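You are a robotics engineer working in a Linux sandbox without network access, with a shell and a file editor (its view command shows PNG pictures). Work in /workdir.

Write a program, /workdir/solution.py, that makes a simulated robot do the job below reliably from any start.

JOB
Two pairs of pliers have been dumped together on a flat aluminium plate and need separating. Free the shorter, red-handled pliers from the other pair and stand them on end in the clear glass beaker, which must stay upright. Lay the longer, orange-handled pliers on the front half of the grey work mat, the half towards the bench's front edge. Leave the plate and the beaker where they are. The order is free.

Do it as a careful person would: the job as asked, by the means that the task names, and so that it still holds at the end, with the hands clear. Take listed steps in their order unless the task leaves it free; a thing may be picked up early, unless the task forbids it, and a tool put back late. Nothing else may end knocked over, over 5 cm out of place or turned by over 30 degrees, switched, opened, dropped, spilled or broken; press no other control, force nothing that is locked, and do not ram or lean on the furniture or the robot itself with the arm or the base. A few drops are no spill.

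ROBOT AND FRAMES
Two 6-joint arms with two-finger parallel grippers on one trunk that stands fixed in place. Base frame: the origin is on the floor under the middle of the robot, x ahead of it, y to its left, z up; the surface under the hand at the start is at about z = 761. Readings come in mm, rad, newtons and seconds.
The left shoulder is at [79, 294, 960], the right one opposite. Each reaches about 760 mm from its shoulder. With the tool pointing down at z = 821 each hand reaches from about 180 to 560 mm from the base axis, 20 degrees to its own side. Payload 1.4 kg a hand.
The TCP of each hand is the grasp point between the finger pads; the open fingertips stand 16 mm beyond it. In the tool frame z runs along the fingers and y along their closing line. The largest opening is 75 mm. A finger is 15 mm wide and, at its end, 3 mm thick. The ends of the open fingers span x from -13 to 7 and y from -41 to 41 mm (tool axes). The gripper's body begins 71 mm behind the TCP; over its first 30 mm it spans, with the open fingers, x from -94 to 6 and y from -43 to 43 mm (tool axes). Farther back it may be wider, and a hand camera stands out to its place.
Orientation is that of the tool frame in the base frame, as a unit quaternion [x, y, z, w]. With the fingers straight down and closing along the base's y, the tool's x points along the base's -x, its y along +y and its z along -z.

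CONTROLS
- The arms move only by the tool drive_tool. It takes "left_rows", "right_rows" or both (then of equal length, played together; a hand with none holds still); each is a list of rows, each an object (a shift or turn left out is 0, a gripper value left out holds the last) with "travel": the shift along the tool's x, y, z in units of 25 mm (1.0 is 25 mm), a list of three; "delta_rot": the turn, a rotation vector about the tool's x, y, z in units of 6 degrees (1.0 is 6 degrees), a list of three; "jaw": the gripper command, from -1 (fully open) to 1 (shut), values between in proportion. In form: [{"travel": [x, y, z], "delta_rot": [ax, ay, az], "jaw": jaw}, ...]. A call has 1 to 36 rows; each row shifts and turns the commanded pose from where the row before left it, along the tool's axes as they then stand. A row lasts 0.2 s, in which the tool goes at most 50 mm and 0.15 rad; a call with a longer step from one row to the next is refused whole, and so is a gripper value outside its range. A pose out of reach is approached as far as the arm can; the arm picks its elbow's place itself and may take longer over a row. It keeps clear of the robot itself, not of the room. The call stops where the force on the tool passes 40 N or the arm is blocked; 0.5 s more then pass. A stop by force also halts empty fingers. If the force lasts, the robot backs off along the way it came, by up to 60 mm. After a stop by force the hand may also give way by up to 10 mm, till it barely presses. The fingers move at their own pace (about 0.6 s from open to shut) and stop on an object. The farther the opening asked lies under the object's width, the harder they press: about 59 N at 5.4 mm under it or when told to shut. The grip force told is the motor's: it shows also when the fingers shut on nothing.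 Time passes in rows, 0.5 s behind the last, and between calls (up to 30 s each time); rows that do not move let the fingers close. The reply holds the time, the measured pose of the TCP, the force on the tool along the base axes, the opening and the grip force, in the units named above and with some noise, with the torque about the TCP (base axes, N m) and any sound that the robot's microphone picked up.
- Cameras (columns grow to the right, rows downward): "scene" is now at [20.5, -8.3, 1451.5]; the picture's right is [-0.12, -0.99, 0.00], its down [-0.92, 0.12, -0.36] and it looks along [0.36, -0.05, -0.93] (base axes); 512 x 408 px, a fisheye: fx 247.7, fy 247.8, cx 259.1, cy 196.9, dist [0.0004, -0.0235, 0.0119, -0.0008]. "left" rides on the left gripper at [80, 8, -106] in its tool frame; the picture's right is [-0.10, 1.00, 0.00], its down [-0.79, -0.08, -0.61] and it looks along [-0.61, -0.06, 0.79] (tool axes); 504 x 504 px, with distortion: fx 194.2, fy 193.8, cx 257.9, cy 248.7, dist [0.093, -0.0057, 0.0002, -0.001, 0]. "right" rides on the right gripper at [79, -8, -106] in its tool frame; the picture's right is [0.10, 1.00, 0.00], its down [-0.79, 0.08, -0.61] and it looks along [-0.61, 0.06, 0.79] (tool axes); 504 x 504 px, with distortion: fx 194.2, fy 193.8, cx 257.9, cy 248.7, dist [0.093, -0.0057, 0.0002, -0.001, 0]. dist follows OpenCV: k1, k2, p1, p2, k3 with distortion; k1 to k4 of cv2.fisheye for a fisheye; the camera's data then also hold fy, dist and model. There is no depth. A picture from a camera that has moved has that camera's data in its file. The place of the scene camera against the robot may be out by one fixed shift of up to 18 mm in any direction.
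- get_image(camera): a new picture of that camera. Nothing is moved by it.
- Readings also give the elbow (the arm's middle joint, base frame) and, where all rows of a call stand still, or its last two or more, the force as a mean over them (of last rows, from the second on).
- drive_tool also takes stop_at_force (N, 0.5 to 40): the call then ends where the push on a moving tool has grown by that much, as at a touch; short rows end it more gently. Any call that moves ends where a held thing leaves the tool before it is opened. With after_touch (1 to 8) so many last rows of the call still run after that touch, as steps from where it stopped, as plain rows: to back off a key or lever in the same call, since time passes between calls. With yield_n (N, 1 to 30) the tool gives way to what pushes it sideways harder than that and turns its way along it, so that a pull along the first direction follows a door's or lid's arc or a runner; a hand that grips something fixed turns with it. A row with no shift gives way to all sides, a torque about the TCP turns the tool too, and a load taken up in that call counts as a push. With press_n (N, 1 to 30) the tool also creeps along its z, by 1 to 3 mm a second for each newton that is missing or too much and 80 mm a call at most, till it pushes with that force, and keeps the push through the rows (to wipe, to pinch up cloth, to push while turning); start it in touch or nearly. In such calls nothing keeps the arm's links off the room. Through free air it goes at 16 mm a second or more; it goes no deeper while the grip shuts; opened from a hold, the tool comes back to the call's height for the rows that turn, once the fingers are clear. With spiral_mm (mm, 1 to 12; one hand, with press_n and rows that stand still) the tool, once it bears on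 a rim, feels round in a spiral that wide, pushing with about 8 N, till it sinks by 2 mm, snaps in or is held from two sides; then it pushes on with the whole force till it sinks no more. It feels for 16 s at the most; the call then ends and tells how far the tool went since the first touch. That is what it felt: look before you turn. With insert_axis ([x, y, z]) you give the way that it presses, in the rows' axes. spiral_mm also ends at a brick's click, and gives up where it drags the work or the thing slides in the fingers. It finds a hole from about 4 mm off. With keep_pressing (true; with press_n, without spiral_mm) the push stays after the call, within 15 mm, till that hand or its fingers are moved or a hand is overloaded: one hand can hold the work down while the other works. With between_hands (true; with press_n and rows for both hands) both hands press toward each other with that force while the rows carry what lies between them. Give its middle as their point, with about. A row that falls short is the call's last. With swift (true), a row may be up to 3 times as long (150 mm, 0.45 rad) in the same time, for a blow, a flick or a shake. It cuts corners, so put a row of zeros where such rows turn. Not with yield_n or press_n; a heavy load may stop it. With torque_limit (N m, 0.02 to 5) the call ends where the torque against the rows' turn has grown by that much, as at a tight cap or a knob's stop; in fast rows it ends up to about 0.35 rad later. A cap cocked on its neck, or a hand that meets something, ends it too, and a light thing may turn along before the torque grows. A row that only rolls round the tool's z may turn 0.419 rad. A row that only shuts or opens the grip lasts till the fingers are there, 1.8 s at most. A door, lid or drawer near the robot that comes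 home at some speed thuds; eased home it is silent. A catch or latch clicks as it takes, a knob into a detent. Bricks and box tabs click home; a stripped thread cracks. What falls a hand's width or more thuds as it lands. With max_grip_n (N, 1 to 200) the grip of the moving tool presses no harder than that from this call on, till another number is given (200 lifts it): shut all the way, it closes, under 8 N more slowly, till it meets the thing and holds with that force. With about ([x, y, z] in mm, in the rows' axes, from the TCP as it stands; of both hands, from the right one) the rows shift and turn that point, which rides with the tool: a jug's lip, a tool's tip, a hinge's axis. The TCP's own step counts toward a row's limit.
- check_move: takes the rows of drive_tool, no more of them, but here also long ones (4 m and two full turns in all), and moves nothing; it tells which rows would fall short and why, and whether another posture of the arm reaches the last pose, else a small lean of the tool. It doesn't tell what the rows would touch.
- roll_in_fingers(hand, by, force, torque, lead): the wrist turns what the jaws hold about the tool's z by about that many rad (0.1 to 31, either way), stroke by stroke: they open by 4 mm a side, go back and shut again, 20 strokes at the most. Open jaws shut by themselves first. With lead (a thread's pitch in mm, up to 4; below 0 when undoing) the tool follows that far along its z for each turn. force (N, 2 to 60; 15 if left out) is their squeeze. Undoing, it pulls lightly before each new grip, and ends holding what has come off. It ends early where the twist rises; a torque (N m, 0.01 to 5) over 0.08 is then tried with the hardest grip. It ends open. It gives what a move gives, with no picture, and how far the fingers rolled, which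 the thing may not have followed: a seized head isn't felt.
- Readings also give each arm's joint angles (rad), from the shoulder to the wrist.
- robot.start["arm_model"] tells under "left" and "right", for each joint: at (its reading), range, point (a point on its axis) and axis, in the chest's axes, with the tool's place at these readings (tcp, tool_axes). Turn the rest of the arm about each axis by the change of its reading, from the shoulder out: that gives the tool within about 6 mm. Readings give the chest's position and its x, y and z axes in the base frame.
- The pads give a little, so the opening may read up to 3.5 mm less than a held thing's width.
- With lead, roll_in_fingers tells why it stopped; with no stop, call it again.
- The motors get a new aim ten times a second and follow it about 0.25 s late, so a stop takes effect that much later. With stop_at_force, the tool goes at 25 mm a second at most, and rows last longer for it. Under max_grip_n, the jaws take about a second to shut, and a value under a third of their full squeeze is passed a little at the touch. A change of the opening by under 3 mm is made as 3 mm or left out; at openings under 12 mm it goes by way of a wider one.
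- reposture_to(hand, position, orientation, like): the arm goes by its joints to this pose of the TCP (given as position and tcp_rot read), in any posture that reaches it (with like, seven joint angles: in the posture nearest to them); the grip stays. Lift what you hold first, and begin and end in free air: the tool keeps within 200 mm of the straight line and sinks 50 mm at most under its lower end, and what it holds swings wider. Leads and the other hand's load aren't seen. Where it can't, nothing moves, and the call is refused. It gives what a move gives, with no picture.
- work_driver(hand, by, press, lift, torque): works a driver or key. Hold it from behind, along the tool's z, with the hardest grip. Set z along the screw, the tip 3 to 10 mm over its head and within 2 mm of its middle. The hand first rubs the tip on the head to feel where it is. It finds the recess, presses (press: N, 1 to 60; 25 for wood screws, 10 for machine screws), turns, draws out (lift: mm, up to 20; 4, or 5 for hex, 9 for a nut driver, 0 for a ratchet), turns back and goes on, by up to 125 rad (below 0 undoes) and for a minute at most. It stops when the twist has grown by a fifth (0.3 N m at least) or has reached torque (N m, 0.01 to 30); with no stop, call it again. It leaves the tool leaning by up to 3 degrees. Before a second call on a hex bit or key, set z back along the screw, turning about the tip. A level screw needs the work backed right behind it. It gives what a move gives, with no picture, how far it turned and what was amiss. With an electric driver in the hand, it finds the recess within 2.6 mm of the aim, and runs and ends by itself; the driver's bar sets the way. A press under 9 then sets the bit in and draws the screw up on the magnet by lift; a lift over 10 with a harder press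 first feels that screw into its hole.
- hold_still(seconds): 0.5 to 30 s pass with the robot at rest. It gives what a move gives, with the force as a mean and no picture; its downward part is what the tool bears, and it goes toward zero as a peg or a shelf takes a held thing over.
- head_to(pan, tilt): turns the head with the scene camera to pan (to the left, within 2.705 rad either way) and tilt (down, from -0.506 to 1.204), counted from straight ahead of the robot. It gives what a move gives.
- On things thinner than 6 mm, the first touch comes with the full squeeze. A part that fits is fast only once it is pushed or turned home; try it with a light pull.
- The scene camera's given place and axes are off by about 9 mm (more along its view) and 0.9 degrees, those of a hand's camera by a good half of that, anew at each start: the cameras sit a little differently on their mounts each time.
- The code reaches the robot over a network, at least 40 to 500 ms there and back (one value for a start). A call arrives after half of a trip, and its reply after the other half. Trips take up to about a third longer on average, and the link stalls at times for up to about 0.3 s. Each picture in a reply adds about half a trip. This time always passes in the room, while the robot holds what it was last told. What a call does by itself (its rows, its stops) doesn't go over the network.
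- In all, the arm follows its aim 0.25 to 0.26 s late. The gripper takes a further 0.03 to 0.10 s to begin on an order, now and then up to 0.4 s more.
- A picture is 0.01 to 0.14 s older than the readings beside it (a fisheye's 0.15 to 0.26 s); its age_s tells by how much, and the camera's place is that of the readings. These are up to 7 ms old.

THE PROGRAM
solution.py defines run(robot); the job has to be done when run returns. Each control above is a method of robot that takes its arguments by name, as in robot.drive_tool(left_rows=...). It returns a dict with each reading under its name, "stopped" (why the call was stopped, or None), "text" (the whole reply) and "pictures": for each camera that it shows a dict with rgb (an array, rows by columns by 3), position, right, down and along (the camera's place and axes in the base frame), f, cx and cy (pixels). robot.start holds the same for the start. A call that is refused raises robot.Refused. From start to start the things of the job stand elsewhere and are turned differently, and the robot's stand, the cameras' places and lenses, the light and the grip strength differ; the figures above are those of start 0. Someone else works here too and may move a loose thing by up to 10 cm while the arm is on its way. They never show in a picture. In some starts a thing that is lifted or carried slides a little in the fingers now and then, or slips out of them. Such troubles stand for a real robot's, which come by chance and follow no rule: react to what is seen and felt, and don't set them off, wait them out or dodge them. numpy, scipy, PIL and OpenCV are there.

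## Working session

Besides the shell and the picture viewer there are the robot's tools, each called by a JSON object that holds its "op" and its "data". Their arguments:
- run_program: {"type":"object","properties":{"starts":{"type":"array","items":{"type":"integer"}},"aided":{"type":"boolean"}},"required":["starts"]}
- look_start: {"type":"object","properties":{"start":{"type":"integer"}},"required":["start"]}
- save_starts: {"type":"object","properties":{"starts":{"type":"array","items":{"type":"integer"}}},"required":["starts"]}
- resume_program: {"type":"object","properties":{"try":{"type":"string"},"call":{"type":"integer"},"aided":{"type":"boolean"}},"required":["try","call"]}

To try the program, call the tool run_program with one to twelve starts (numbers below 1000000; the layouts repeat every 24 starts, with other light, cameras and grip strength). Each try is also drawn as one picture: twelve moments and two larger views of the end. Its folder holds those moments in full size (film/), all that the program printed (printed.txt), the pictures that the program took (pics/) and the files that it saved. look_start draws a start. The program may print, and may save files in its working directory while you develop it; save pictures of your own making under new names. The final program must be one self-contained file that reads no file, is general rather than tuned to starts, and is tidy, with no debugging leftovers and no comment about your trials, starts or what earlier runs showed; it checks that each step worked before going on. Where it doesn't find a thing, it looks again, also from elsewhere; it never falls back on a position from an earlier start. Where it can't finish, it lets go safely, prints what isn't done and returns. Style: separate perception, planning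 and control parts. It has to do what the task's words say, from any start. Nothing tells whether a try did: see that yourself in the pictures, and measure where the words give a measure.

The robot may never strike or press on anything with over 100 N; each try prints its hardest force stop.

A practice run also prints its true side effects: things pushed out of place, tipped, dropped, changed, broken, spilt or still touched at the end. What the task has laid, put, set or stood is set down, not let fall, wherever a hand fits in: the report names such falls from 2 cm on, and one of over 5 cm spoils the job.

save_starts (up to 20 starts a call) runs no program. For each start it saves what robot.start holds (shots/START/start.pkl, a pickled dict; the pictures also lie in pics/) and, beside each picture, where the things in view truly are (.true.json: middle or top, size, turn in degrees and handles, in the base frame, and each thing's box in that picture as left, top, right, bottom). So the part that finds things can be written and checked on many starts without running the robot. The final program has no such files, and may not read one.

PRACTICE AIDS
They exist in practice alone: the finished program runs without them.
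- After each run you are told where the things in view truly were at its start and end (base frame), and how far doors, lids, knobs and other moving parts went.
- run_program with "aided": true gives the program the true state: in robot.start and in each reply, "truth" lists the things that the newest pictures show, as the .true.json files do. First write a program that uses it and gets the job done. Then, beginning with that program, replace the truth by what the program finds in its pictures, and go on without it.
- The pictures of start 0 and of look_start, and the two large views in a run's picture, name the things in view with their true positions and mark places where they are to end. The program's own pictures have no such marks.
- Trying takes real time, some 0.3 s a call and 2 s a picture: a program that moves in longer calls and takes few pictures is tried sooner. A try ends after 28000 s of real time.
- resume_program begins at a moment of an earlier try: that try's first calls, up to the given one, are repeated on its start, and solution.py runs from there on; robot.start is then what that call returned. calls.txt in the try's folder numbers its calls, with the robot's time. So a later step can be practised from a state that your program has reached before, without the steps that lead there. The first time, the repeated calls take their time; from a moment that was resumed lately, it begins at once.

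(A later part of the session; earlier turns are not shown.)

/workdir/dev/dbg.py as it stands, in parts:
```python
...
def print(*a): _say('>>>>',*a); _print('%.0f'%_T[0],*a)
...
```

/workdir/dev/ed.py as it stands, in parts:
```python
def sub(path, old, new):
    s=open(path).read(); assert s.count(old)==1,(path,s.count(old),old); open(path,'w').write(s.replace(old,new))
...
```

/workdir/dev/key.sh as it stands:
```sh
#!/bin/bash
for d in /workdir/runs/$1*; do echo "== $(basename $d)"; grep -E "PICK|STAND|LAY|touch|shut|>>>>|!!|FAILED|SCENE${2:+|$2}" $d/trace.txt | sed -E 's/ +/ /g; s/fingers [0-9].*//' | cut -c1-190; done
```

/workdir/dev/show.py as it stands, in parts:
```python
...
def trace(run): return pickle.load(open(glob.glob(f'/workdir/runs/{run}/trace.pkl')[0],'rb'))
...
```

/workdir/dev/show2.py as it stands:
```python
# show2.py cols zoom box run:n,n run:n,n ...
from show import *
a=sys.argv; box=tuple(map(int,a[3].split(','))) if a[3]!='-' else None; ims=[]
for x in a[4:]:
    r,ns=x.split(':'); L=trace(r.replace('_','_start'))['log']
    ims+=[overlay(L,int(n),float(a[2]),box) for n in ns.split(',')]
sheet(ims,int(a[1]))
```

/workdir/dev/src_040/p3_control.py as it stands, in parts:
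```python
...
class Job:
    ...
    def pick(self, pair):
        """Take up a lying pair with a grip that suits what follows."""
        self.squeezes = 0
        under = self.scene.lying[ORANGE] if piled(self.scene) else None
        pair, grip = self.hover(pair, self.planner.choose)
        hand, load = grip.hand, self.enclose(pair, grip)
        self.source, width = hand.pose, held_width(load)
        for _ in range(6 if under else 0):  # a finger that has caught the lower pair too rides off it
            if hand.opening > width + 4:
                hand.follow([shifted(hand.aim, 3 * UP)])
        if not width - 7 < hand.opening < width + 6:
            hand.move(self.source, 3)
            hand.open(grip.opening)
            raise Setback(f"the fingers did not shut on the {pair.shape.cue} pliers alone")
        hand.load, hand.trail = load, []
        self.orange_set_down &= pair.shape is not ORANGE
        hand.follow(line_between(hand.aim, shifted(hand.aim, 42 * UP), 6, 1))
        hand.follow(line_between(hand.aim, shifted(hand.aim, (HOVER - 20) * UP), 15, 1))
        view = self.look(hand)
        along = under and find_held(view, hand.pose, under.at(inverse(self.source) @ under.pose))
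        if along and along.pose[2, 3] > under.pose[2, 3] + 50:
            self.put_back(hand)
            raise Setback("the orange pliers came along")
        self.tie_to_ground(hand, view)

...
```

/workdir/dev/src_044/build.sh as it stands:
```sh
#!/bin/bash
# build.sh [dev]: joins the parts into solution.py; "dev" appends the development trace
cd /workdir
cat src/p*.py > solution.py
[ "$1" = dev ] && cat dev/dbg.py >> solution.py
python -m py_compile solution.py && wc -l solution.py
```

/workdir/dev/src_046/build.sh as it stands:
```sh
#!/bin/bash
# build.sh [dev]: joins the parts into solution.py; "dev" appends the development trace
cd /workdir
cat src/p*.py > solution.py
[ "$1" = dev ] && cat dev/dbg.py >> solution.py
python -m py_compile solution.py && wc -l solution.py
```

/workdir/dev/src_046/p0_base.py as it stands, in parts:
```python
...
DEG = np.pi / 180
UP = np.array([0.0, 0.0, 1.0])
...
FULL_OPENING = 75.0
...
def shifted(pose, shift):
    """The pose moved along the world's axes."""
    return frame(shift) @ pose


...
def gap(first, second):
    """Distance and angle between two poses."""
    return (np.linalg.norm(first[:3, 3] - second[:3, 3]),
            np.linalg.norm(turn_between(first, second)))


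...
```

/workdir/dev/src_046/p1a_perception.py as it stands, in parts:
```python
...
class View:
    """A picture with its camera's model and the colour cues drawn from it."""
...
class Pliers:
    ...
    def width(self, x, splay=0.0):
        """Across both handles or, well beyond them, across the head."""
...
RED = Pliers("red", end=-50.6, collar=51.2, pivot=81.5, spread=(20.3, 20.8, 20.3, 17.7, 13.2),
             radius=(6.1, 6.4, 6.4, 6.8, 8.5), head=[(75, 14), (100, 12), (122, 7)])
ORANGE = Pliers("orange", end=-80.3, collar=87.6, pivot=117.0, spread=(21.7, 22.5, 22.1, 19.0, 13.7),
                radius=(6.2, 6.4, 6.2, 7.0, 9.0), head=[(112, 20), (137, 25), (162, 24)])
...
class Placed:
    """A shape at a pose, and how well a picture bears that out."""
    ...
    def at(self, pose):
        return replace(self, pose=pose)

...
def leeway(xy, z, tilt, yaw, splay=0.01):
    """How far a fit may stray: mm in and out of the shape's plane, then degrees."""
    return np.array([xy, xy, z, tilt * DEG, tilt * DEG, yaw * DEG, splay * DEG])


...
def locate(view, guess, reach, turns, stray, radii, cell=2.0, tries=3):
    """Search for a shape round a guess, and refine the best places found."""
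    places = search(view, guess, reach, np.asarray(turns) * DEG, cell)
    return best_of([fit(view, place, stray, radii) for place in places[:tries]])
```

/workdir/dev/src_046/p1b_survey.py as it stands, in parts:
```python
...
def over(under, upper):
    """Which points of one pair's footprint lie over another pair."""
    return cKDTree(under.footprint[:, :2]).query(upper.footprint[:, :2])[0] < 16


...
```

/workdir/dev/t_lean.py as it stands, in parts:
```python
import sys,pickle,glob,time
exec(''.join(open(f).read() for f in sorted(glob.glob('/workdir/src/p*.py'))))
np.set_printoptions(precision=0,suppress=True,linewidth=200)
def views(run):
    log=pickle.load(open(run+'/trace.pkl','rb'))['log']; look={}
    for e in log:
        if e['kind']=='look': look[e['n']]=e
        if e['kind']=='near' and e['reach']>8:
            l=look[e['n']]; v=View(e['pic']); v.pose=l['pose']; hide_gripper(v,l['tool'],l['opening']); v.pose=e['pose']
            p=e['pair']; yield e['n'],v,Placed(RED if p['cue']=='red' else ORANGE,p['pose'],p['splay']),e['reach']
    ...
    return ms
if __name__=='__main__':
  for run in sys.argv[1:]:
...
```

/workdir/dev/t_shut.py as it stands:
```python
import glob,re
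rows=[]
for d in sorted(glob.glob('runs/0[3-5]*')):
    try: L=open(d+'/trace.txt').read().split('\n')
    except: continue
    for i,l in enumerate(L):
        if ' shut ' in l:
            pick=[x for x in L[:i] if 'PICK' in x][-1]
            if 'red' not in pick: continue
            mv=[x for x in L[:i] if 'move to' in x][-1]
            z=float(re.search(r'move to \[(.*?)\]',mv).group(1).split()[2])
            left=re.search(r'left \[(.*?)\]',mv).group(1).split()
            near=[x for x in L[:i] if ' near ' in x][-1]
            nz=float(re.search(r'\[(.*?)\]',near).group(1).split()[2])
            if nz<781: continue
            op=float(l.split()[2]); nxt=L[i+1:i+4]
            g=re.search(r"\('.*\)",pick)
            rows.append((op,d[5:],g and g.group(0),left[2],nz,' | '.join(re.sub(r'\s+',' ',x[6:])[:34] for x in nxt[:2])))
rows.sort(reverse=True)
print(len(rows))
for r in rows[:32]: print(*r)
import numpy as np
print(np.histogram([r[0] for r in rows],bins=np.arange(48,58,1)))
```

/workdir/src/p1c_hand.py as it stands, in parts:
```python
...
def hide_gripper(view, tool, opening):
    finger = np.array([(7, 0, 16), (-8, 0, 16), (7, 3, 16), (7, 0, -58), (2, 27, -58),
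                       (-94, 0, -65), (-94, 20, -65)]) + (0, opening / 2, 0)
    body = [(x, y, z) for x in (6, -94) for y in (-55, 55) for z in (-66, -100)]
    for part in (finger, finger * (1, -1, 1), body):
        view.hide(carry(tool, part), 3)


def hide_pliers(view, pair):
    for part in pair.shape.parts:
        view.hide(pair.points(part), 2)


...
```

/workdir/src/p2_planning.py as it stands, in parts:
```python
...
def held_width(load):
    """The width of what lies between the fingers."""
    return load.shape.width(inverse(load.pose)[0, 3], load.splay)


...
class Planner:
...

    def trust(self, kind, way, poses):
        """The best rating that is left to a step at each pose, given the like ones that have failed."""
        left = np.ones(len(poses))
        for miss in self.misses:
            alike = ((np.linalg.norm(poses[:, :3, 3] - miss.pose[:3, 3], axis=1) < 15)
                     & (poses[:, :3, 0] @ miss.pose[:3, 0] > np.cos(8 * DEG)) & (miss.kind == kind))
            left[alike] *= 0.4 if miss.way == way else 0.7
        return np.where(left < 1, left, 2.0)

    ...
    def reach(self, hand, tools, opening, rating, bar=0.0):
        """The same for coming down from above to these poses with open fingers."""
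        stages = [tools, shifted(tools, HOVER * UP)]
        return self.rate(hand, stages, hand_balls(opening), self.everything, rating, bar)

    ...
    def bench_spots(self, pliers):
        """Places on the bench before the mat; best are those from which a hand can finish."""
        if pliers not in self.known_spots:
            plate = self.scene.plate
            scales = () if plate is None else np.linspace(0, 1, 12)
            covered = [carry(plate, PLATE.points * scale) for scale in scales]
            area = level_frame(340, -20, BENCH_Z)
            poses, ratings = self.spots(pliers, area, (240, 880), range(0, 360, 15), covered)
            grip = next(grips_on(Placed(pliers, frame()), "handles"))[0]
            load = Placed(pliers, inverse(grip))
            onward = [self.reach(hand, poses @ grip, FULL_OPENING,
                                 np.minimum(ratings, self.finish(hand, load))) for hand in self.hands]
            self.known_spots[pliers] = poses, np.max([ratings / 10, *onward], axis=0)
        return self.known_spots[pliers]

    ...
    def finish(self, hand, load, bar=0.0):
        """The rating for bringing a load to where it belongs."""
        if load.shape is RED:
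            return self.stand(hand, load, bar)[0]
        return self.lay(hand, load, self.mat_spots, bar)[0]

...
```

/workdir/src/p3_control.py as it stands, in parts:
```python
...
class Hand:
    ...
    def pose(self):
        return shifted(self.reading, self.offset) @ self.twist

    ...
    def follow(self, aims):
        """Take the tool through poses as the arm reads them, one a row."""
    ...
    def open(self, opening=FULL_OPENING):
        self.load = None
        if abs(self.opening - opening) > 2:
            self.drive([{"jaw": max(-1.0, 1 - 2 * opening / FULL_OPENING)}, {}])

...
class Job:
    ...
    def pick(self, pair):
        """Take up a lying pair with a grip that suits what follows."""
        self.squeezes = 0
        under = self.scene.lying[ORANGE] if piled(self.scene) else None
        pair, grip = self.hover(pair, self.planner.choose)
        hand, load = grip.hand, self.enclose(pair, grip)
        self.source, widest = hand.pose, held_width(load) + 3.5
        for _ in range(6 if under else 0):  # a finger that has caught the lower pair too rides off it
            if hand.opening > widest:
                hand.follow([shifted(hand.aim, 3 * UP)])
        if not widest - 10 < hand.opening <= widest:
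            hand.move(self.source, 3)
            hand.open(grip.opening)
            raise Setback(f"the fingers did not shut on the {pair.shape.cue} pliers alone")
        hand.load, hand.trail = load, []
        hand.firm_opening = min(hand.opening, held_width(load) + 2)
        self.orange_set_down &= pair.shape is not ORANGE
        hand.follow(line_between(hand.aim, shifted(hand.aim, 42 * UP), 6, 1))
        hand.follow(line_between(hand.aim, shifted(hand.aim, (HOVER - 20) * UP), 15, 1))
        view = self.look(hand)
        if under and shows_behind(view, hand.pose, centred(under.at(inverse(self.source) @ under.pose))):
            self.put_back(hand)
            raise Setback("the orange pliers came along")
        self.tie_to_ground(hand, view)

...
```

```bash
cd /workdir && sed -i "s/if ' shut ' in l:/if '  shut ' in l:/" dev/t_shut.py && python dev/t_shut.py; sed -n 120,379p src/p1a_perception.py
```

```text
97
67.3 047_start109 ('0.22', 'left', 12, 1, 20, 7.7, 75) 0.8 785.2  move to [394. 122.1 797.2] left [ | >>>> Setback: the fingers did not 
66.4 047_start109 ('0.63', 'left', 96, -1, 2, 5.5, 55) -1.2 785.6  move to [391.9 123.2 794.9] left  | >>>> Setback: the fingers did not 
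66.1 040_start90 ('0.37', 'left', -6, 1, 30, -6.0, 75) -0.8 789.8  #8 held 60/71 change [-0.3 -0.1 - |  #8 held FAILED 15/30 change [ 13.
66.0 035_start31 ('0.74', 'left', 4, 1, 30, -6.0, 75) 0.4 787.5 >>>> Setback: the fingers did not  |  move to [318.4 93.5 804. ] left [
66.0 031_start55 ('0.65', 'left', 4, 1, 30, -5.8, 75) -0.1 786.6 >>>> Setback: the fingers did not  |  move to [316.2 86.1 804.1] left [
65.7 035_start55 ('0.66', 'left', 4, 1, 30, -6.0, 75) 0.4 787.1 >>>> Setback: the fingers did not  |  move to [313.1 85.1 803.4] left [
64.5 047_start113 ('0.78', 'left', 12, 1, 25, -6.0, 75) -0.4 788.6  #8 held 48/64 change [-0.4 -0.5 0 |  #8 behind False 0/12
64.2 035_start55 ('0.40', 'left', 12, 1, 25, -6.5, 75) -0.8 788.1 >>>> Setback: the fingers did not  |  move to [315. 75.7 803.3] left [ 
64.0 035_start30 ('0.87', 'left', 96, -1, 4, 5.4, 55) 3. 783.5 >>>> Setback: the fingers did not  |  move to [386.4 109. 800. ] left [
63.9 035_start31 ('0.40', 'left', 12, 1, 25, -6.8, 75) 0.3 787.7 >>>> Setback: the fingers did not  |  move to [315.9 86.4 800.1] left [
63.6 039_start77 ('0.73', 'left', 12, 1, 20, -6.0, 75) 0.1 787.3  #8 held 56/64 change [-4. 0.1 -1. |  #8 held FAILED 0/15 change [12. -
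63.4 047_start109 ('0.90', 'left', 95, -1, 5, -1.9, 55) 1.2 784.9  move to [394.4 91.3 796.3] left [ | >>>> Setback: the fingers did not 
55.8 053_start95 ('0.81', 'left', 12, 1, 25, -5.5, 75) -3.1 790.2  #8 held 54/65 change [-0. -1.1 0. |  #8 behind False 2/10
55.4 039_start80 ('0.69', 'left', 4, 1, 20, 5.2, 75) -0.2 788.9  #18 held 68/71 change [ 5. -0.8 0 |  #18 held FAILED 2/25 change [45.2
54.9 040_start83 ('0.78', 'left', 12, 1, 25, -6.0, 75) 1.5 790.8  #8 held 59/66 change [0.4 0.5 0.  |  #8 held FAILED 3/13 change [20.5 
54.7 035_start24 ('1.01', 'left', 12, 1, 25, 5.0, 75) -0.1 790.5  #13 held 58/64 change [ 0.5 -0.2  |  #13 held FAILED 10/23 change [ 7.
54.7 032_start71 ('0.87', 'left', 12, 1, 20, -5.5, 75) -0.1 790.0  #8 held 62/67 change [4.6 0.6 1.1 |  #8 held FAILED 2/7 change [22.7 4
54.7 031_start52 ('0.78', 'left', 4, 1, 25, -6.0, 75) 1. 789.9  #8 held 64/69 change [3.2 0.9 3.  |  #8 held FAILED 2/10 change [ 6.5 
54.6 039_start55 ('0.90', 'left', 4, 1, 30, 5.0, 75) -0.9 790.2  #13 held 64/66 change [0. 0.1 0.3 |  #13 held FAILED 1/15 change [15. 
54.6 039_start55 ('0.66', 'left', 4, 1, 30, -6.0, 75) 1. 789.8  !! drive_tool stopped in row 4 (l | >>>> Setback: the red pliers have 
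54.5 039_start80 ('0.40', 'left', 12, 1, 25, 5.0, 75) 0.2 790.6  !! drive_tool stopped in row 5 (l | >>>> Setback: the red pliers have 
54.4 032_start68 ('0.79', 'left', 12, 1, 25, -5.5, 75) -0.9 790.5  #8 held 60/66 change [-0.5 0.6 0. |  #8 held FAILED 0/8 change [14. 4.
54.3 040_start92 ('0.75', 'left', 12, 1, 25, -5.8, 75) -1. 791.4  #8 held 60/64 change [-0.2 0.5 0. |  #8 held FAILED 0/8 change [14. 4.
54.2 053_start102 ('1.02', 'left', 12, 1, 25, -3.8, 75) -0.1 791.4  #8 held 58/66 change [0.2 0.4 0.1 |  #8 behind False 1/14
54.2 040_start84 ('1.02', 'left', 12, 1, 25, -4.5, 75) -1. 790.7  #8 held 62/65 change [5.8 0.5 2.  |  #8 held FAILED 0/7 change [18. 4.
54.2 035_start60 ('0.91', 'left', 12, 1, 20, -5.7, 75) -0.6 790.4  #8 held 65/67 change [5.1 0.7 2.5 |  #8 held FAILED 1/13 change [22.9 
54.2 032_start67 ('0.85', 'left', 12, 1, 20, -5.5, 75) 0.2 789.6  #8 held 61/65 change [4.6 0.8 0.6 |  #8 held FAILED 3/11 change [17.7 
54.1 044_start89 ('0.78', 'left', 12, 1, 25, -6.0, 75) -1.9 790.6  #8 held 53/64 change [-0. 0.4 -0. |  #8 behind False 0/12
54.1 035_start34 ('0.81', 'left', 12, 1, 30, -6.0, 75) -0.9 790.2  !! drive_tool stopped in row 4 (l | >>>> Setback: the red pliers have 
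54.0 053_start109 ('0.88', 'left', 12, 1, 20, -5.7, 75) -0.8 791.0  !! drive_tool stopped in row 6 (l | >>>> Setback: the red pliers have 
54.0 040_start88 ('0.91', 'left', 12, 1, 25, -5.5, 75) 2.1 786.9  !! drive_tool stopped in row 7 (l | >>>> Setback: the red pliers have 
54.0 039_start81 ('0.87', 'left', 12, 1, 30, 3.0, 75) 0.4 788.8  #13 held 61/65 change [0.4 0.3 0. |  #13 held FAILED 0/14 change [12. 
(array([ 0,  0,  0,  3, 12, 31, 26,  2,  0]), array([48, 49, 50, 51, 52, 53, 54, 55, 56, 57]))
        best = np.clip((np.minimum(strength, 2) * favour).argmax(1), 1, len(steps) - 2)
        before, peak, after = (strength[np.arange(len(best)), best + i] for i in (-1, 0, 1))
        fine = (after - before) / np.maximum(4 * peak - 2 * before - 2 * after, 1e-6)
        return steps[best] + 0.25 * np.clip(fine, -1, 1), peak > 0.2, ~blocked[:, len(steps) // 2]


class Outline:
    """A rigid shape, given by points on its edge, their outward normals and their tangents."""

    bleed = 0.01

    def __init__(self, cue, points, normals, tangents=None, inside=0.4):
        self.cue, self.inside = cue, inside
        self.points, self.normals = np.asarray(points, float), np.asarray(normals, float)
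        self.tangents = np.cross(self.normals, UP) if tangents is None else unit(tangents)

    def outline(self, eye):
        return self.points, self.normals, self.tangents

    def splayed(self, points, splay):
        return points

    @classmethod
    def joined(cls, parts):
        """One shape from several, each given with its pose."""
        points = np.vstack([carry(pose, part.points) for part, pose in parts])
        normals = np.vstack([part.normals @ pose[:3, :3].T for part, pose in parts])
        return cls(parts[0][0].cue, points, normals)

    @classmethod
    def rectangle(cls, size, spacing):
        corners = np.array([[-1, -1, 0], [1, -1, 0], [1, 1, 0], [-1, 1, 0]]) * [*size, 0] / 2
        points, normals = [], []
        for start, end in zip(corners, np.roll(corners, -1, axis=0)):
            for share in np.linspace(0.04, 0.96, int(np.linalg.norm(end - start) / spacing)):
                points.append(start + share * (end - start))
                normals.append(np.cross(unit(end - start), UP))
        return cls("grey", points, normals)

    @classmethod
    def ring(cls, radius):
        angles = np.linspace(0, 2 * np.pi, 72, endpoint=False)
        normals = np.column_stack([np.cos(angles), np.sin(angles), 0 * angles])
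        return cls("line", radius * normals, normals)

    @classmethod
    def fingertips(cls, opening):
        """The fingers' ends as the hand's camera sees them, in the tool's axes."""
        strokes = [((4, 0, 16), (-6, 0, 16), (0, -1, 0), 4),
                   ((-11, 0, 13), (-27, 0, -2), (0, -1, 0), 6),
                   ((7, 3.6, 12), (6, 7.5, -12), (0, 1, 0), 10),
                   ((7, 1.3, 16), (7, 1.9, 16), (1, 0, 1), 3)]
        points, normals, tangents = [], [], []
        for side in (np.array([1, 1, 1]), np.array([1, -1, 1])):
            for start, end, normal, count in strokes:
                points += list((np.linspace(start, end, count) + (0, opening / 2, 0)) * side)
                normals += [unit(normal) * side] * count
                tangents += [np.subtract(end, start) * side] * count
        return cls("dark", points, normals, tangents, inside=-0.3)


class Pliers:
    """A kind of pliers, known by its two coloured handles.

    Its x runs toward the head, its z stands square on its flat side, and its origin
    lies midway between the handles. Each handle may be splayed outward about the pivot.
    """

    inside = 0.25
    bleed = 0.5  # about how many pixels the handles' colour may spread into a dark surround
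    HALF_THICKNESS = 7.0

    def __init__(self, cue, end, collar, pivot, spread, radius, head):
        self.cue, self.end, self.collar, self.pivot, self.head = cue, end, collar, pivot, head
        self.tip = head[-1][0]
        stations = np.linspace(end, collar, len(spread))
        self.spread = CubicSpline(stations, spread)
        self.radius = CubicSpline(stations, radius)

    def width(self, x, splay=0.0):
        """Across both handles or, well beyond them, across the head."""
        if x > self.collar + 15:
            half = np.interp(x, *np.transpose(self.head))
        else:
            x = np.clip(x, self.end, self.collar)
            half = self.spread(x) + self.radius(x)
        return 2 * float(half + abs(self.pivot - x) * np.tan(splay))

    def splayed(self, points, splay):
        x, y, z = (points - (self.pivot, 0, 0)).T
        angle = -splay * np.sign(y) * (x < 0)
        cos, sin = np.cos(angle), np.sin(angle)
        return np.column_stack([self.pivot + x * cos - y * sin, x * sin + y * cos, z])

    def outline(self, eye):
        x = np.linspace(self.end + 7, self.collar - 4, 20)
        points, normals = [], []
        for side in (1, -1):
            middles = np.column_stack([x, side * self.spread(x), 0 * x])
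            along = np.column_stack([1 + 0 * x, side * self.spread(x, 1), 0 * x])
            across = unit(np.cross(along, middles - eye))
            axes = np.column_stack([self.radius(x), self.radius(x), self.HALF_THICKNESS + 0 * x])
            bulge = axes * unit(axes * across)
            points += [middles + bulge, middles - bulge]
            normals += [across, -across]

            cap = np.array([self.end + 5, side * self.spread(self.end), 0])
            sideways = unit(np.cross(cap - eye, (1, 0, 0)))
            back = unit(np.cross(cap - eye, sideways))
            fan = unit([back + k * sideways for k in (-0.6, -0.2, 0.2, 0.6)])
            axes = np.array([5, self.radius(self.end), self.HALF_THICKNESS])
            points.append(cap + axes * unit(axes * fan))
            normals.append(fan)

            points.append([(self.collar, side * self.spread(self.collar) + y, 5) for y in (-2, 0, 2)])
            normals.append([(1, 0, 0)] * 3)
        points, normals = np.vstack(points), np.vstack(normals)
        return points, normals, unit(np.cross(normals, points - eye))

    @cached_property
    def parts(self):
        """The head and the two handles, each by points on its hull."""
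        handle = np.array([(x, self.spread(x) + side * self.radius(x), 0)
                           for x in np.linspace(self.end, self.collar, 6) for side in (-1, 1)])
        head = self.footprint[self.footprint[:, 0] >= self.collar]
        return [np.vstack([part + self.HALF_THICKNESS * UP, part - self.HALF_THICKNESS * UP])
                for part in (head, handle, handle * (1, -1, 1))]

    @cached_property
    def rods(self):
        """Points along the middle of the shut pair's handles and jaws."""
        x = np.arange(self.end + 5, self.tip, 4.0)
        y = np.where(x < self.collar, self.spread(x),
                     np.interp(x, *np.transpose(self.head)) - self.HALF_THICKNESS)
        return np.vstack([np.column_stack([x, side * y, 0 * x]) for side in (1, -1)])

    @cached_property
    def footprint(self):
        """Points along the shut pair's outer edges and middle."""
        handles = [(x, self.width(x) / 2) for x in np.linspace(self.end, self.collar, 8)]
        return np.array([(x, side * half, 0) for x, half in handles + self.head for side in (-1, 0, 1)])


RED = Pliers("red", end=-50.6, collar=51.2, pivot=81.5, spread=(20.3, 20.8, 20.3, 17.7, 13.2),
             radius=(6.1, 6.4, 6.4, 6.8, 8.5), head=[(75, 14), (100, 12), (122, 7)])
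ORANGE = Pliers("orange", end=-80.3, collar=87.6, pivot=117.0, spread=(21.7, 22.5, 22.1, 19.0, 13.7),
                radius=(6.2, 6.4, 6.2, 7.0, 9.0), head=[(112, 20), (137, 25), (162, 24)])
PLATE = Outline.rectangle(PLATE_SIZE, 6)
MAT = Outline.rectangle(MAT_SIZE, 10)
RIM = Outline.ring(RIM_RADIUS)


@dataclass
class Placed:
    """A shape at a pose, and how well a picture bears that out."""

    shape: object
    pose: np.ndarray
    splay: float = 0.0
    hits: int = 0       # outline points that lie on an edge
    visible: int = 0    # outline points that the picture could show

    def sound(self, share, hits):
        return self.hits >= max(hits, share * self.visible)

    def at(self, pose):
        return replace(self, pose=pose)

    def points(self, own_points):
        return carry(self.pose, self.shape.splayed(own_points, self.splay))

    @property
    def footprint(self):
        return self.points(self.shape.footprint)


def best_of(matches):
    return max(matches, key=lambda match: match.hits)


def leeway(xy, z, tilt, yaw, splay=0.01):
    """How far a fit may stray: mm in and out of the shape's plane, then degrees."""
    return np.array([xy, xy, z, tilt * DEG, tilt * DEG, yaw * DEG, splay * DEG])


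def search(view, guess, reach, turns, cell=2.0):
    """Slide and turn a shape in its own plane; the best place for each turn, best first."""
    shape = guess.shape
    points, normals, _ = shape.outline(1e4 * UP)
    points = shape.splayed(points, guess.splay)
    if shape.cue == "line":
        taps, weights = [points, points - 7 * normals, points + 7 * normals], [1, -0.5, -0.5]
    else:
        taps, weights = [points - 4 * normals, points + 4 * normals], [1, -1]
    weights = np.repeat(weights, len(points)).astype(np.float32)
    taps = np.vstack(taps)

    border = int(np.linalg.norm(taps[:, :2], axis=1).max() / cell) + 2
    half = (np.broadcast_to(reach, 2) / cell).astype(int)
    x, y = np.meshgrid(*(np.arange(-h - border, h + border + 1) * cell for h in half), indexing="ij")
    pixels = view.project(carry(guess.pose, np.stack([x, y, 0 * x], -1)))
    neutral = 0.0 if shape.cue == "line" else 0.5
    plane = view.sample((np.clip(getattr(view, shape.cue), 0, 1) - neutral) * view.open, pixels)

    found = []
    for turn in turns:
        score = np.zeros(2 * half + 1, np.float32)
        cells = np.round(carry(level_frame(0, 0, 0, turn), taps)[:, :2] / cell).astype(int) + border
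        for (i, j), weight in zip(cells, weights):
            score += weight * plane[i:i + score.shape[0], j:j + score.shape[1]]
        best = (np.unravel_index(score.argmax(), score.shape) - half) * cell
        found.append((score.max(), guess.at(guess.pose @ level_frame(*best, 0, turn))))
    return [place for _, place in sorted(found, key=lambda entry: -entry[0])]


def fit(view, guess, stray, radii, start=None):
    """Adjust a shape's pose and splay till its outline lies on the picture's edges.

    `stray` is a leeway round the guess; each radius (pixels) is one round of looking for edges.
    """
    shape = guess.shape
    state = np.zeros(8)  # shift, turn, splay and bleed
    if start is not None:
        state[:6] = np.r_[carry(inverse(guess.pose), start[:3, 3]), turn_between(guess.pose, start)]
    stiffness = np.diag(1 / np.r_[stray, shape.bleed] ** 2)
    nudges = np.diag([0.05] * 3 + [0.0005] * 5)

    def pose_at(values):
        return guess.pose @ frame(values[:3], values[3:6])

    def pixels_of(points, values):
        return view.project(carry(pose_at(values), shape.splayed(points, guess.splay + values[6])))

    for radius in radii:
        points, normals, tangents = shape.outline(carry(inverse(pose_at(state)), view.eye))
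        pixels = pixels_of(points, state)
        across = unit(pixels_of(points + tangents, state) - pixels)[:, ::-1] * (1, -1)
        across *= np.sign((across * (pixels_of(points + normals, state) - pixels)).sum(1))[:, None]
        shift, found, visible = view.edges(shape, pixels, across, radius)
        goals, across, points = (pixels + shift[:, None] * across)[found], across[found], points[found]

        def misses(values):
            return ((pixels_of(points, values) - goals) * across).sum(1) + values[7]

        for _ in range(4):
            miss = misses(state)
            slope = np.column_stack([(misses(state + n) - miss) / n.sum() for n in nudges])
            weighted = slope.T / (1 + (miss / max(0.5, radius / 4)) ** 2)
            state = state - np.linalg.solve(weighted @ slope + stiffness,
                                            weighted @ miss + stiffness @ state)
    hits = int((np.abs(misses(state)) < 1.2).sum())
    return Placed(shape, pose_at(state), guess.splay + state[6], hits, int(visible.sum()))


def locate(view, guess, reach, turns, stray, radii, cell=2.0, tries=3):
    """Search for a shape round a guess, and refine the best places found."""
    places = search(view, guess, reach, np.asarray(turns) * DEG, cell)
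    return best_of([fit(view, place, stray, radii) for place in places[:tries]])
```

```bash
cd /workdir && cat > dev/t_still.py <<'EOF'
import sys,pickle,glob,time,os
exec(''.join(open(f).read() for f in sorted(glob.glob('/workdir/src/p*.py'))))
np.set_printoptions(precision=0,suppress=True,linewidth=200)
def P(p): return Placed(RED if p['cue']=='red' else ORANGE,p['pose'],p['splay'])
def cases(run):
    log=pickle.load(open(run+'/trace.pkl','rb'))['log']; under=red=None; prev=None
    for i,e in enumerate(log):
        if e['kind']=='scene' and e['scene']:
            ly={p['cue']:P(p) for p in e['scene']['lying']}; under=ly.get('orange'); red=ly.get('red')
        if e['kind']=='near' and e['m']['hits']>=max(30,.65*e['m']['visible']):
            if e['m']['cue']=='orange': under=P(e['m'])
            else: red=P(e['m'])
        if e['kind']=='look':
            if e['load'] and e['load']['cue']=='red' and prev and not prev['load'] and under and red and over(under,red)[1::3].any():
                rest=[x for x in log[i+1:i+8] if x['n']==e['n']]
                held=[x for x in rest if x['kind']=='held'][0]
                v=View(e['pic']); v.pose=e['pose']; hide_gripper(v,e['tool'],e['opening'])
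                h=P(held['m']); ok=held['m']['hits']>=max(22,.5*held['m']['visible'])
                hide_pliers(v,h if ok else P(e['load']).at(e['tool']@e['load']['pose']))
                t=[x for x in rest if x['kind']=='tie']
                if t: v.pose=t[0]['pose']
                yield e['n'],v,under,e['opening']
            prev=e
if __name__=='__main__':
  out=[]
  for run in sorted(glob.glob('/workdir/runs/0[2-5]*')):
    if not os.path.exists(run+'/trace.pkl'): continue
    try: cs=list(cases(run))
    except Exception as x: print(run,'ERR',repr(x)); continue
    for n,v,u,op in cs:
        m=locate(v,u,30,range(-12,13,4),leeway(8,2,1,5,1.5),(8,5,3,2,2))
        out.append((m.hits,m.visible,os.path.basename(run),n,round(gap(m.pose,u.pose)[0]),op))
  out.sort(); pickle.dump(out,open('/workdir/dev/still.pkl','wb'))
  print(len(out))
  for o in out[:30]: print(o)
  print(sorted(out,key=lambda o:o[0]/max(o[1],1))[:14])
EOF
time python dev/t_still.py
```

```text
120
(0, 1, '040_start91', 8, 26, 57.4)
(0, 2, '027_start27', 18, 30, 53.2)
(0, 2, '032_start63', 36, 41, 25.5)
(0, 2, '053_start95', 8, 23, 56.2)
(0, 18, '021_start31', 15, 29, 25.2)
(0, 19, '053_start109', 14, 25, 25.1)
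(6, 13, '020_start23', 8, 19, 52.8)
(7, 6, '021_start30', 13, 4, 53.5)
(8, 7, '021_start24', 19, 7, 54.7)
(9, 8, '023_start32', 36, 14, 24.1)
(11, 11, '023_start32', 30, 5, 54.0)
(11, 11, '032_start69', 14, 19, 25.4)
(11, 15, '047_start109', 30, 26, 25.2)
(11, 16, '035_start24', 13, 30, 54.7)
(11, 16, '044_start59', 21, 27, 25.2)
(12, 8, '039_start79', 8, 7, 52.8)
(12, 12, '035_start35', 8, 2, 53.2)
(12, 13, '031_start55', 23, 29, 24.3)
(13, 9, '040_start85', 8, 3, 52.8)
(14, 9, '023_start46', 8, 2, 53.6)
(14, 12, '040_start88', 13, 1, 53.6)
(14, 15, '035_start34', 13, 25, 53.4)
(14, 17, '032_start64', 8, 29, 54.0)
(15, 14, '039_start80', 18, 3, 55.2)
(15, 25, '021_start24', 13, 18, 54.3)
(15, 27, '039_start55', 13, 31, 54.6)
(15, 42, '020_start15', 18, 21, 56.8)
(16, 12, '021_start34', 8, 2, 53.4)
(16, 15, '023_start40', 8, 3, 53.7)
(16, 18, '040_start86', 8, 2, 52.4)
[(0, 1, '040_start91', 8, 26, 57.4), (0, 2, '027_start27', 18, 30, 53.2), (0, 2, '032_start63', 36, 41, 25.5), (0, 2, '053_start95', 8, 23, 56.2), (0, 18, '021_start31', 15, 29, 25.2), (0, 19, '053_start109', 14, 25, 25.1), (15, 42, '020_start15', 18, 21, 56.8), (6, 13, '020_start23', 8, 19, 52.8), (16, 30, '040_start93', 8, 30, 56.9), (15, 27, '039_start55', 13, 31, 54.6), (15, 25, '021_start24', 13, 18, 54.3), (11, 16, '035_start24', 13, 30, 54.7), (11, 16, '044_start59', 21, 27, 25.2), (11, 15, '047_start109', 30, 26, 25.2)]
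real	0m14.487s
user	0m11.237s
sys	0m2.205s
```

```bash
cd /workdir; grep -E "PICK|LAY|>>>>|SCENE|shut|touch" runs/053_start95/trace.txt | sed -E 's/ +/ /g; s/fingers [0-9].*//; s/plate.*False//' | cut -c1-150 | sed -n 14,100p
```

```text
117.2 PICK red ['joint', 'put_aside'] ('0.60', 'right', 82, -1, 1, -0.0, 57)
117.2 PICK red ['head', 'put_aside'] ('0.90', 'right', 96, -1, 1, -0.0, 57)
133.5 PICK red ['handles', 'finish'] None
133.5 PICK red ['handles', 'put_aside'] ('0.37', 'left', 30, 1, -10, 0.0, 74)
133.5 PICK red ['joint', 'put_aside'] ('0.51', 'left', 82, -1, 12, 0.0, 57)
133.5 PICK red ['head', 'put_aside'] ('0.51', 'left', 96, -1, 0, 0.0, 57)
146.1 PICK red ['handles', 'finish'] None
146.1 PICK red ['handles', 'put_aside'] ('0.32', 'left', 30, -1, 30, 0.0, 74)
146.1 PICK red ['joint', 'put_aside'] ('0.51', 'left', 82, -1, 13, -0.0, 57)
146.1 PICK red ['head', 'put_aside'] ('0.51', 'left', 96, -1, 1, -0.0, 57)
178.5 touch True F 4.5 tips z 759.8 lag [ 2.2 -2.3 14.8]
179.9 shut 49.0 
183.9 LAY 0.07 (array([371.5, 343.5, 769. ]), array([-30., 0., 0.]))
206.6 touch True F 5.4 lowest z 792.4 ypr [-30.2 -0.3 0.3] lag [ 7.2 -0.5 21.1]
206.6 >>>> Setback: the pliers are held up above the surface.
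218.5 #27 SCENE  {'orange': [311, 251, 769, 66, 11, 93]}
218.5 LAY 0.93 (array([416., 285., 769.]), array([90., 0., 0.]))
245.2 touch True F 7.2 lowest z 778.8 ypr [90.2 -0. -0.4] lag [ 7.5 5.4 12.1]
257.4 #32 SCENE  {'orange': [312, 250, 769, 67, 10, 94], 'red': [417, 244, 769, 91, 0, 94]}
257.4 PICK red ['handles', 'finish'] ('1.02', 'left', 12, 1, 25, 0.0, 74)
271.2 PICK red ['handles', 'finish'] ('1.02', 'left', 12, 1, 25, 0.0, 74)
288.4 touch True F 3.8 tips z 766.7 lag [-0.2 0.6 10.2]
289.9 shut 54.0 
306.0 >>>> Setback: the red pliers have come loose in the fingers.
308.9 LAY 1.02 (array([416., 285., 769.]), array([90., 0., 0.]))
327.2 touch True F 1.2 lowest z 773.8 ypr [90.2 -0.3 0.1] lag [-0.3 -3.7 -0.1]
340.9 #44 SCENE  {'orange': [312, 250, 769, 67, 10, 94], 'red': [419, 250, 769, 89, 0, 94]}
340.9 PICK red ['handles', 'finish'] ('1.02', 'left', 12, 1, 25, 0.0, 75)
355.0 PICK red ['handles', 'finish'] ('1.02', 'left', 12, 1, 25, 0.0, 74)
370.7 touch True F 3.9 tips z 769.9 lag [ 3.9 3.5 12.9]
372.2 shut 54.0 
383.5 >>>> Setback: the red pliers have come loose in the fingers.
386.4 LAY 1.02 (array([416., 285., 769.]), array([90., 0., 0.]))
406.4 touch True F 4.0 lowest z 767.6 ypr [89.7 -0.6 -0. ] lag [-1.2 -3.5 3.1]
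420.1 #55 SCENE  {'orange': [312, 250, 769, 67, 10, 94], 'red': [418, 245, 769, 88, 0, 94]}
420.1 PICK red ['handles', 'finish'] ('1.02', 'left', 12, 1, 25, 0.0, 74)
434.3 PICK red ['handles', 'finish'] ('1.02', 'left', 12, 1, 25, 0.0, 74)
455.1 touch True F 3.8 tips z 775.8 lag [11.5 4. 20.6]
455.1 >>>> Setback: the fingers do not get round the red pliers.
469.8 #60 SCENE  {'orange': [312, 250, 769, 67, 10, 94], 'red': [418, 245, 769, 88, 0, 94]}
469.8 PICK red ['handles', 'finish'] ('0.40', 'left', 12, 1, 25, 0.0, 74)
483.2 PICK red ['handles', 'finish'] ('0.40', 'left', 12, 1, 25, 0.0, 73)
500.6 touch True F 9.3 tips z 777.2 lag [-6.4 0.3 24.4]
500.6 >>>> Setback: the fingers do not get round the red pliers.
514.1 #65 SCENE  {'orange': [312, 250, 769, 67, 10, 94], 'red': [418, 244, 769, 88, 0, 94]}
514.1 PICK red ['handles', 'finish'] ('0.16', 'left', 12, 1, 25, 0.0, 74)
514.1 PICK red ['handles', 'put_aside'] ('0.49', 'left', 12, -1, 25, 0.0, 73)
514.1 PICK red ['joint', 'put_aside'] ('0.60', 'left', 82, -1, 11, 0.1, 45)
514.1 PICK red ['head', 'put_aside'] ('0.90', 'left', 96, -1, 11, 0.1, 38)
524.9 PICK red ['handles', 'finish'] ('0.16', 'left', 12, 1, 25, 0.0, 74)
524.9 PICK red ['handles', 'put_aside'] ('0.49', 'left', 12, -1, 25, 0.0, 72)
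524.9 PICK red ['joint', 'put_aside'] ('0.60', 'left', 82, -1, 20, -0.0, 40)
524.9 PICK red ['head', 'put_aside'] ('0.90', 'left', 96, -1, 12, -0.0, 37)
542.1 touch True F 4.8 tips z 763.3 lag [ 2.2 -1.3 11.7]
543.6 shut 52.9 
547.5 LAY 1.02 (array([416., 285., 769.]), array([90., 0., 0.]))
563.4 touch True F 0.2 lowest z 774.6 ypr [90.3 0.6 -0.4] lag [0.3 2.4 2.3]
573.4 #75 SCENE  {'orange': [312, 249, 769, 67, 10, 94], 'red': [420, 246, 769, 88, 0, 94]}
573.4 PICK red ['handles', 'finish'] ('0.16', 'left', 12, 1, 25, 0.0, 74)
573.4 PICK red ['handles', 'put_aside'] ('0.49', 'left', 12, -1, 25, 0.0, 75)
573.4 PICK red ['joint', 'put_aside'] ('0.60', 'left', 82, -1, 11, 0.1, 46)
573.4 PICK red ['head', 'put_aside'] ('0.90', 'left', 96, -1, -1, 0.1, 44)
583.8 PICK red ['handles', 'finish'] ('0.16', 'left', 12, 1, 25, 0.0, 75)
583.8 PICK red ['handles', 'put_aside'] ('0.49', 'left', 12, -1, 25, 0.0, 75)
583.8 PICK red ['joint', 'put_aside'] ('0.60', 'left', 82, -1, 20, -0.0, 41)
583.8 PICK red ['head', 'put_aside'] ('0.90', 'left', 96, -1, 12, -0.0, 40)
603.9 touch True F 2.5 tips z 764.1 lag [ 2.3 -0.9 10.3]
605.4 shut 52.9 
609.3 LAY 1.02 (array([416., 289., 769.]), array([90., 0., 0.]))
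626.4 touch True F 1.9 lowest z 769.9 ypr [90.1 0.3 -0.9] lag [0.3 1.3 4.2]
637.2 #85 SCENE  {'orange': [312, 250, 769, 67, 10, 94], 'red': [418, 250, 769, 89, 0, 94]}
637.2 PICK red ['handles', 'finish'] ('0.16', 'left', 12, 1, 25, 0.0, 74)
637.2 PICK red ['handles', 'put_aside'] ('0.49', 'left', 12, -1, 25, 0.0, 73)
637.2 PICK red ['joint', 'put_aside'] ('0.60', 'left', 82, -1, 11, 0.1, 41)
637.2 PICK red ['head', 'put_aside'] ('0.90', 'left', 96, -1, -1, 0.1, 39)
647.8 PICK red ['handles', 'finish'] ('0.16', 'left', 12, 1, 25, 0.0, 75)
647.8 PICK red ['handles', 'put_aside'] ('0.49', 'left', 12, -1, 25, 0.0, 71)
647.8 PICK red ['joint', 'put_aside'] ('0.60', 'left', 82, -1, 20, -0.0, 36)
647.8 PICK red ['head', 'put_aside'] ('0.90', 'left', 96, -1, 0, -0.0, 37)
668.2 touch True F 5.1 tips z 764.0 lag [ 1.4 -1.9 11. ]
669.6 shut 52.6 
673.5 LAY 1.02 (array([416., 281., 769.]), array([90., 0., 0.]))
688.6 touch True F 2.7 lowest z 768.4 ypr [90. 0.7 -0.1] lag [0.6 0.3 3.4]
699.3 #95 SCENE  {'orange': [312, 250, 769, 67, 10, 94], 'red': [415, 241, 769, 88, 0, 94]}
699.3 PICK red ['handles', 'finish'] ('0.16', 'left', 12, 1, 25, 0.0, 74)
699.3 PICK red ['handles', 'put_aside'] ('0.49', 'left', 12, -1, 25, 0.0, 70)
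699.3 PICK red ['joint', 'put_aside'] ('0.60', 'left', 82, -1, 18, 0.1, 37)
```

```bash
cd /workdir && awk '$1>=420 && $1<=456' runs/053_start95/trace.txt | sed -E 's/ +/ /g' | cut -c1-150; awk '$1>=257 && $1<=290' runs/053_start95/trace.txt | sed -E 's/ +/ /g' | cut -c1-150; python dev/show2.py 2 1.4 - 053_95:36,59
```

```text
420.1 #55 SCENE plate [405.4 49.1] rim [ 380.5 -147.1] stands False {'orange': [312, 250, 769, 67, 10, 94], 'red': [418, 245, 769, 88, 0, 94]}
420.1 PICK red ['handles', 'finish'] ('1.02', 'left', 12, 1, 25, 0.0, 74)
434.3 sweep left 74.9 [433.3 234. 875.3] lag [-2.4 -0.2 3. ] 0.7deg
434.3 #56 ground 50/53
434.3 #56 tie d [0.5 1.2 3.2] offset [-17. 19.4 11.6] twist [-0.7 -0.3 -1.3]
434.3 #56 near 93/94 [413.9 245. 769.8] [90.2 0. -0. ] splay 0.5
434.3 PICK red ['handles', 'finish'] ('1.02', 'left', 12, 1, 25, 0.0, 74)
440.4 move to [413.9 252.5 823.9] left [ 0.8 -0.4 0.9] 0.2deg lag [-0.8 -0. -1.2]
440.4 #57 plate FAILED 16/17
440.4 #57 ground 32/35
440.4 #57 tie d [ 0.4 0.7 -0.8] offset [-16.7 20. 10.8] twist [-0.2 0.1 -1.3]
440.4 #57 near 91/94 [413.1 246.2 772.3] [90.3 -0.1 -0. ] splay 0.3
445.5 move to [413. 253.7 803.4] left [-2.8 0.8 -2.6] 0.7deg lag [-2.3 0.1 -2.9]
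445.5 #58 plate FAILED 6/14
445.5 #58 ground 26/33
445.5 #58 tie d [-4.7 1.7 -2.1] offset [-21.4 21.7 8.8] twist [-3.4 -2.2 -1. ]
445.5 #58 near 84/94 [409.5 246.3 771.6] [88.9 -0.1 -0.1] splay 0.6
448.6 move to [409.7 253.7 791.7] left [ 0.7 -0.1 0.3] 0.2deg lag [ 2.3 -0.5 4.5]
448.6 #59 plate FAILED 4/14
448.6 #59 ground 22/32
448.6 #59 tie d [-2. -6.8 4.4] offset [-23.3 15. 13.2] twist [-4.4 -4.3 -0.4]
448.6 #59 near 80/94 [406.3 238.4 769.8] [87.7 -0.2 -0.1] splay 1.1
453.4 move to [406.5 245.9 785.9] left [1.8 1.2 9.3] 1.2deg lag [11.6 3.9 22.3]
455.1 touch True F 3.8 tips z 775.8 lag [11.5 4. 20.6]
455.1 >>>> Setback: the fingers do not get round the red pliers.
455.1 move to [408.4 247.1 795.2] left [-0.1 0.1 0.3] 0.2deg lag [11.5 4. 20.6]
455.1 move to [406.6 245.2 795.5] left [ 1.7 2. -0.1] 3.2deg lag [11.5 4. 20.6]
257.4 #32 SCENE plate [405.5 49.3] rim [ 380.5 -146.8] stands False {'orange': [312, 250, 769, 67, 10, 94], 'red': [417, 244, 769, 91, 0, 94]}
257.4 PICK red ['handles', 'finish'] ('1.02', 'left', 12, 1, 25, 0.0, 74)
271.2 sweep left 74.9 [426.3 237.7 881.9] lag [-1.2 1. 2.7] 0.7deg
271.2 #33 ground 51/53
271.2 #33 tie d [-5.5 0.3 3.6] offset [-16.1 15.7 5.6] twist [-0.9 -0.1 -1.4]
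271.2 #33 near 94/94 [414.8 242.4 768.5] [92.2 -0.2 -0. ] splay 0.3
271.2 PICK red ['handles', 'finish'] ('1.02', 'left', 12, 1, 25, 0.0, 74)
275.5 move to [414.5 249.8 822.6] left [-1.6 0.3 -1.6] 0.5deg lag [1.4 0.6 2. ]
275.5 #34 plate FAILED 13/15
275.5 #34 ground 33/35
275.5 #34 tie d [ 1.3 1.4 -0.4] offset [-14.9 17. 5.2] twist [-0.7 0.3 -1.7]
275.5 #34 near 90/94 [414.6 242.9 769. ] [92.4 -0.4 -0.2] splay 0.1
277.9 move to [414.3 250.3 800.1] left [0.6 0.8 0.1] 0.3deg lag [ 2.7 -0.2 4.7]
277.9 #35 plate FAILED 11/15
277.9 #35 ground 27/33
277.9 #35 tie d [-1.4 0.9 -0.6] offset [-16.3 17.9 4.6] twist [-2. -0.6 -1.7]
277.9 #35 near 92/94 [413.2 242.7 770. ] [92.1 -0.4 -0.3] splay 0.1
282.7 move to [412.8 250.1 790.1] left [-1.7 0.2 -1.6] 0.3deg lag [0.2 1. 0.7]
282.7 #36 plate FAILED 3/14
282.7 #36 ground FAILED 21/31
282.7 #36 near 81/94 [412.7 242.6 769.9] [92. -0.4 -0.2] splay 0.4
284.1 move to [412.4 250.1 786. ] left [0.4 0.3 0.8] 0.3deg lag [-0.8 -0.4 0.6]
288.4 touch True F 3.8 tips z 766.7 lag [-0.2 0.6 10.2]
289.9 shut 54.0 fingers 5 [0.9 7.9 0.4]
```

View /workdir/dev/a.png

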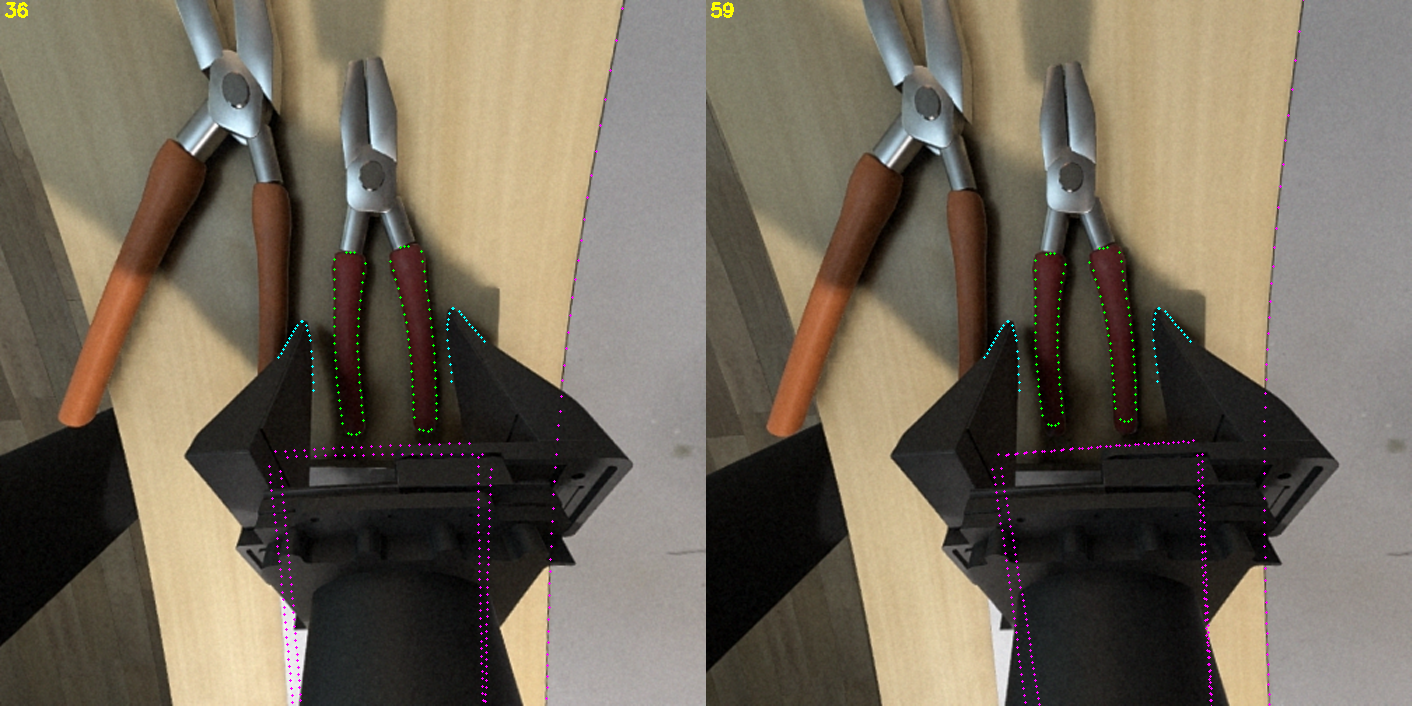

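```bash
cd /workdir && cp -r src dev/src_053 && python - <<'EOF'
exec(open('dev/ed.py').read())
sub('src/p2_planning.py','''    def trust(self, kind, way, poses):
        """The best rating that is left to a step at each pose, given the like ones that have failed."""
        left = np.ones(len(poses))
        for miss in self.misses:
            alike = ((np.linalg.norm(poses[:, :3, 3] - miss.pose[:3, 3], axis=1) < 15)
                     & (poses[:, :3, 0] @ miss.pose[:3, 0] > np.cos(8 * DEG)) & (miss.kind == kind))
''','''    def trust(self, kind, way, poses, distance=15, angle=8 * DEG):
        """The best rating that is left to a step at each pose, given the like ones that have failed."""
        left = np.ones(len(poses))
        for miss in self.misses:
            alike = ((np.linalg.norm(poses[:, :3, 3] - miss.pose[:3, 3], axis=1) < distance)
                     & (poses[:, :3, 0] @ miss.pose[:3, 0] > np.cos(angle)) & (miss.kind == kind))
''')
sub('src/p2_planning.py','''            onward = [self.reach(hand, poses @ grip, FULL_OPENING,
                                 np.minimum(ratings, self.finish(hand, load))) for hand in self.hands]
            self.known_spots[pliers] = poses, np.max([ratings / 10, *onward], axis=0)
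''','''            best = ratings / 10
            for hand in self.hands:
                untried = self.trust("handles", (hand.side, True), poses, 80, 40 * DEG)
                onward = np.minimum(np.minimum(ratings, untried), self.finish(hand, load))
                best = np.maximum(best, self.reach(hand, poses @ grip, FULL_OPENING, onward))
            self.known_spots[pliers] = poses, best
''')
sub('src/p3_control.py','''        self.source, widest = hand.pose, held_width(load) + 3.5
        for _ in range(6 if under else 0):  # a finger that has caught the lower pair too rides off it
            if hand.opening > widest:
                hand.follow([shifted(hand.aim, 3 * UP)])
        if not widest - 10 < hand.opening <= widest:
''','''        self.source, width = hand.pose, held_width(load)
        widest = width + (2.3 if under else 3.5)  # the lower pair of a pile is only a little wider
        for _ in range(6 if under else 0):  # a finger that has caught it too rides off it
            if hand.opening > widest:
                hand.follow([shifted(hand.aim, 3 * UP)])
        if not width - 6.5 < hand.opening <= widest:
''')
sub('src/p3_control.py','min(hand.opening, held_width(load) + 2)','min(hand.opening, width + 2)')
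EOF
awk 'length>105' src/p*.py; src/build.sh dev; python - <<'EOF'
import glob
exec(''.join(open(f).read() for f in sorted(glob.glob('/workdir/src/p*.py'))))
print([(x,round(RED.width(x),1),round(ORANGE.width(x),1)) for x in (-22,-6,4,6,12,20,30)], RED.width(12,0.3*DEG))
EOF
```

```text
1933 solution.py
[(-22, 54.4, 57.7), (-6, 54.0, 57.2), (4, 52.9, 56.6), (6, 52.7, 56.4), (12, 51.7, 55.9), (20, 50.2, 55.2), (30, 48.1, 54.0)] 52.44214298839325
```

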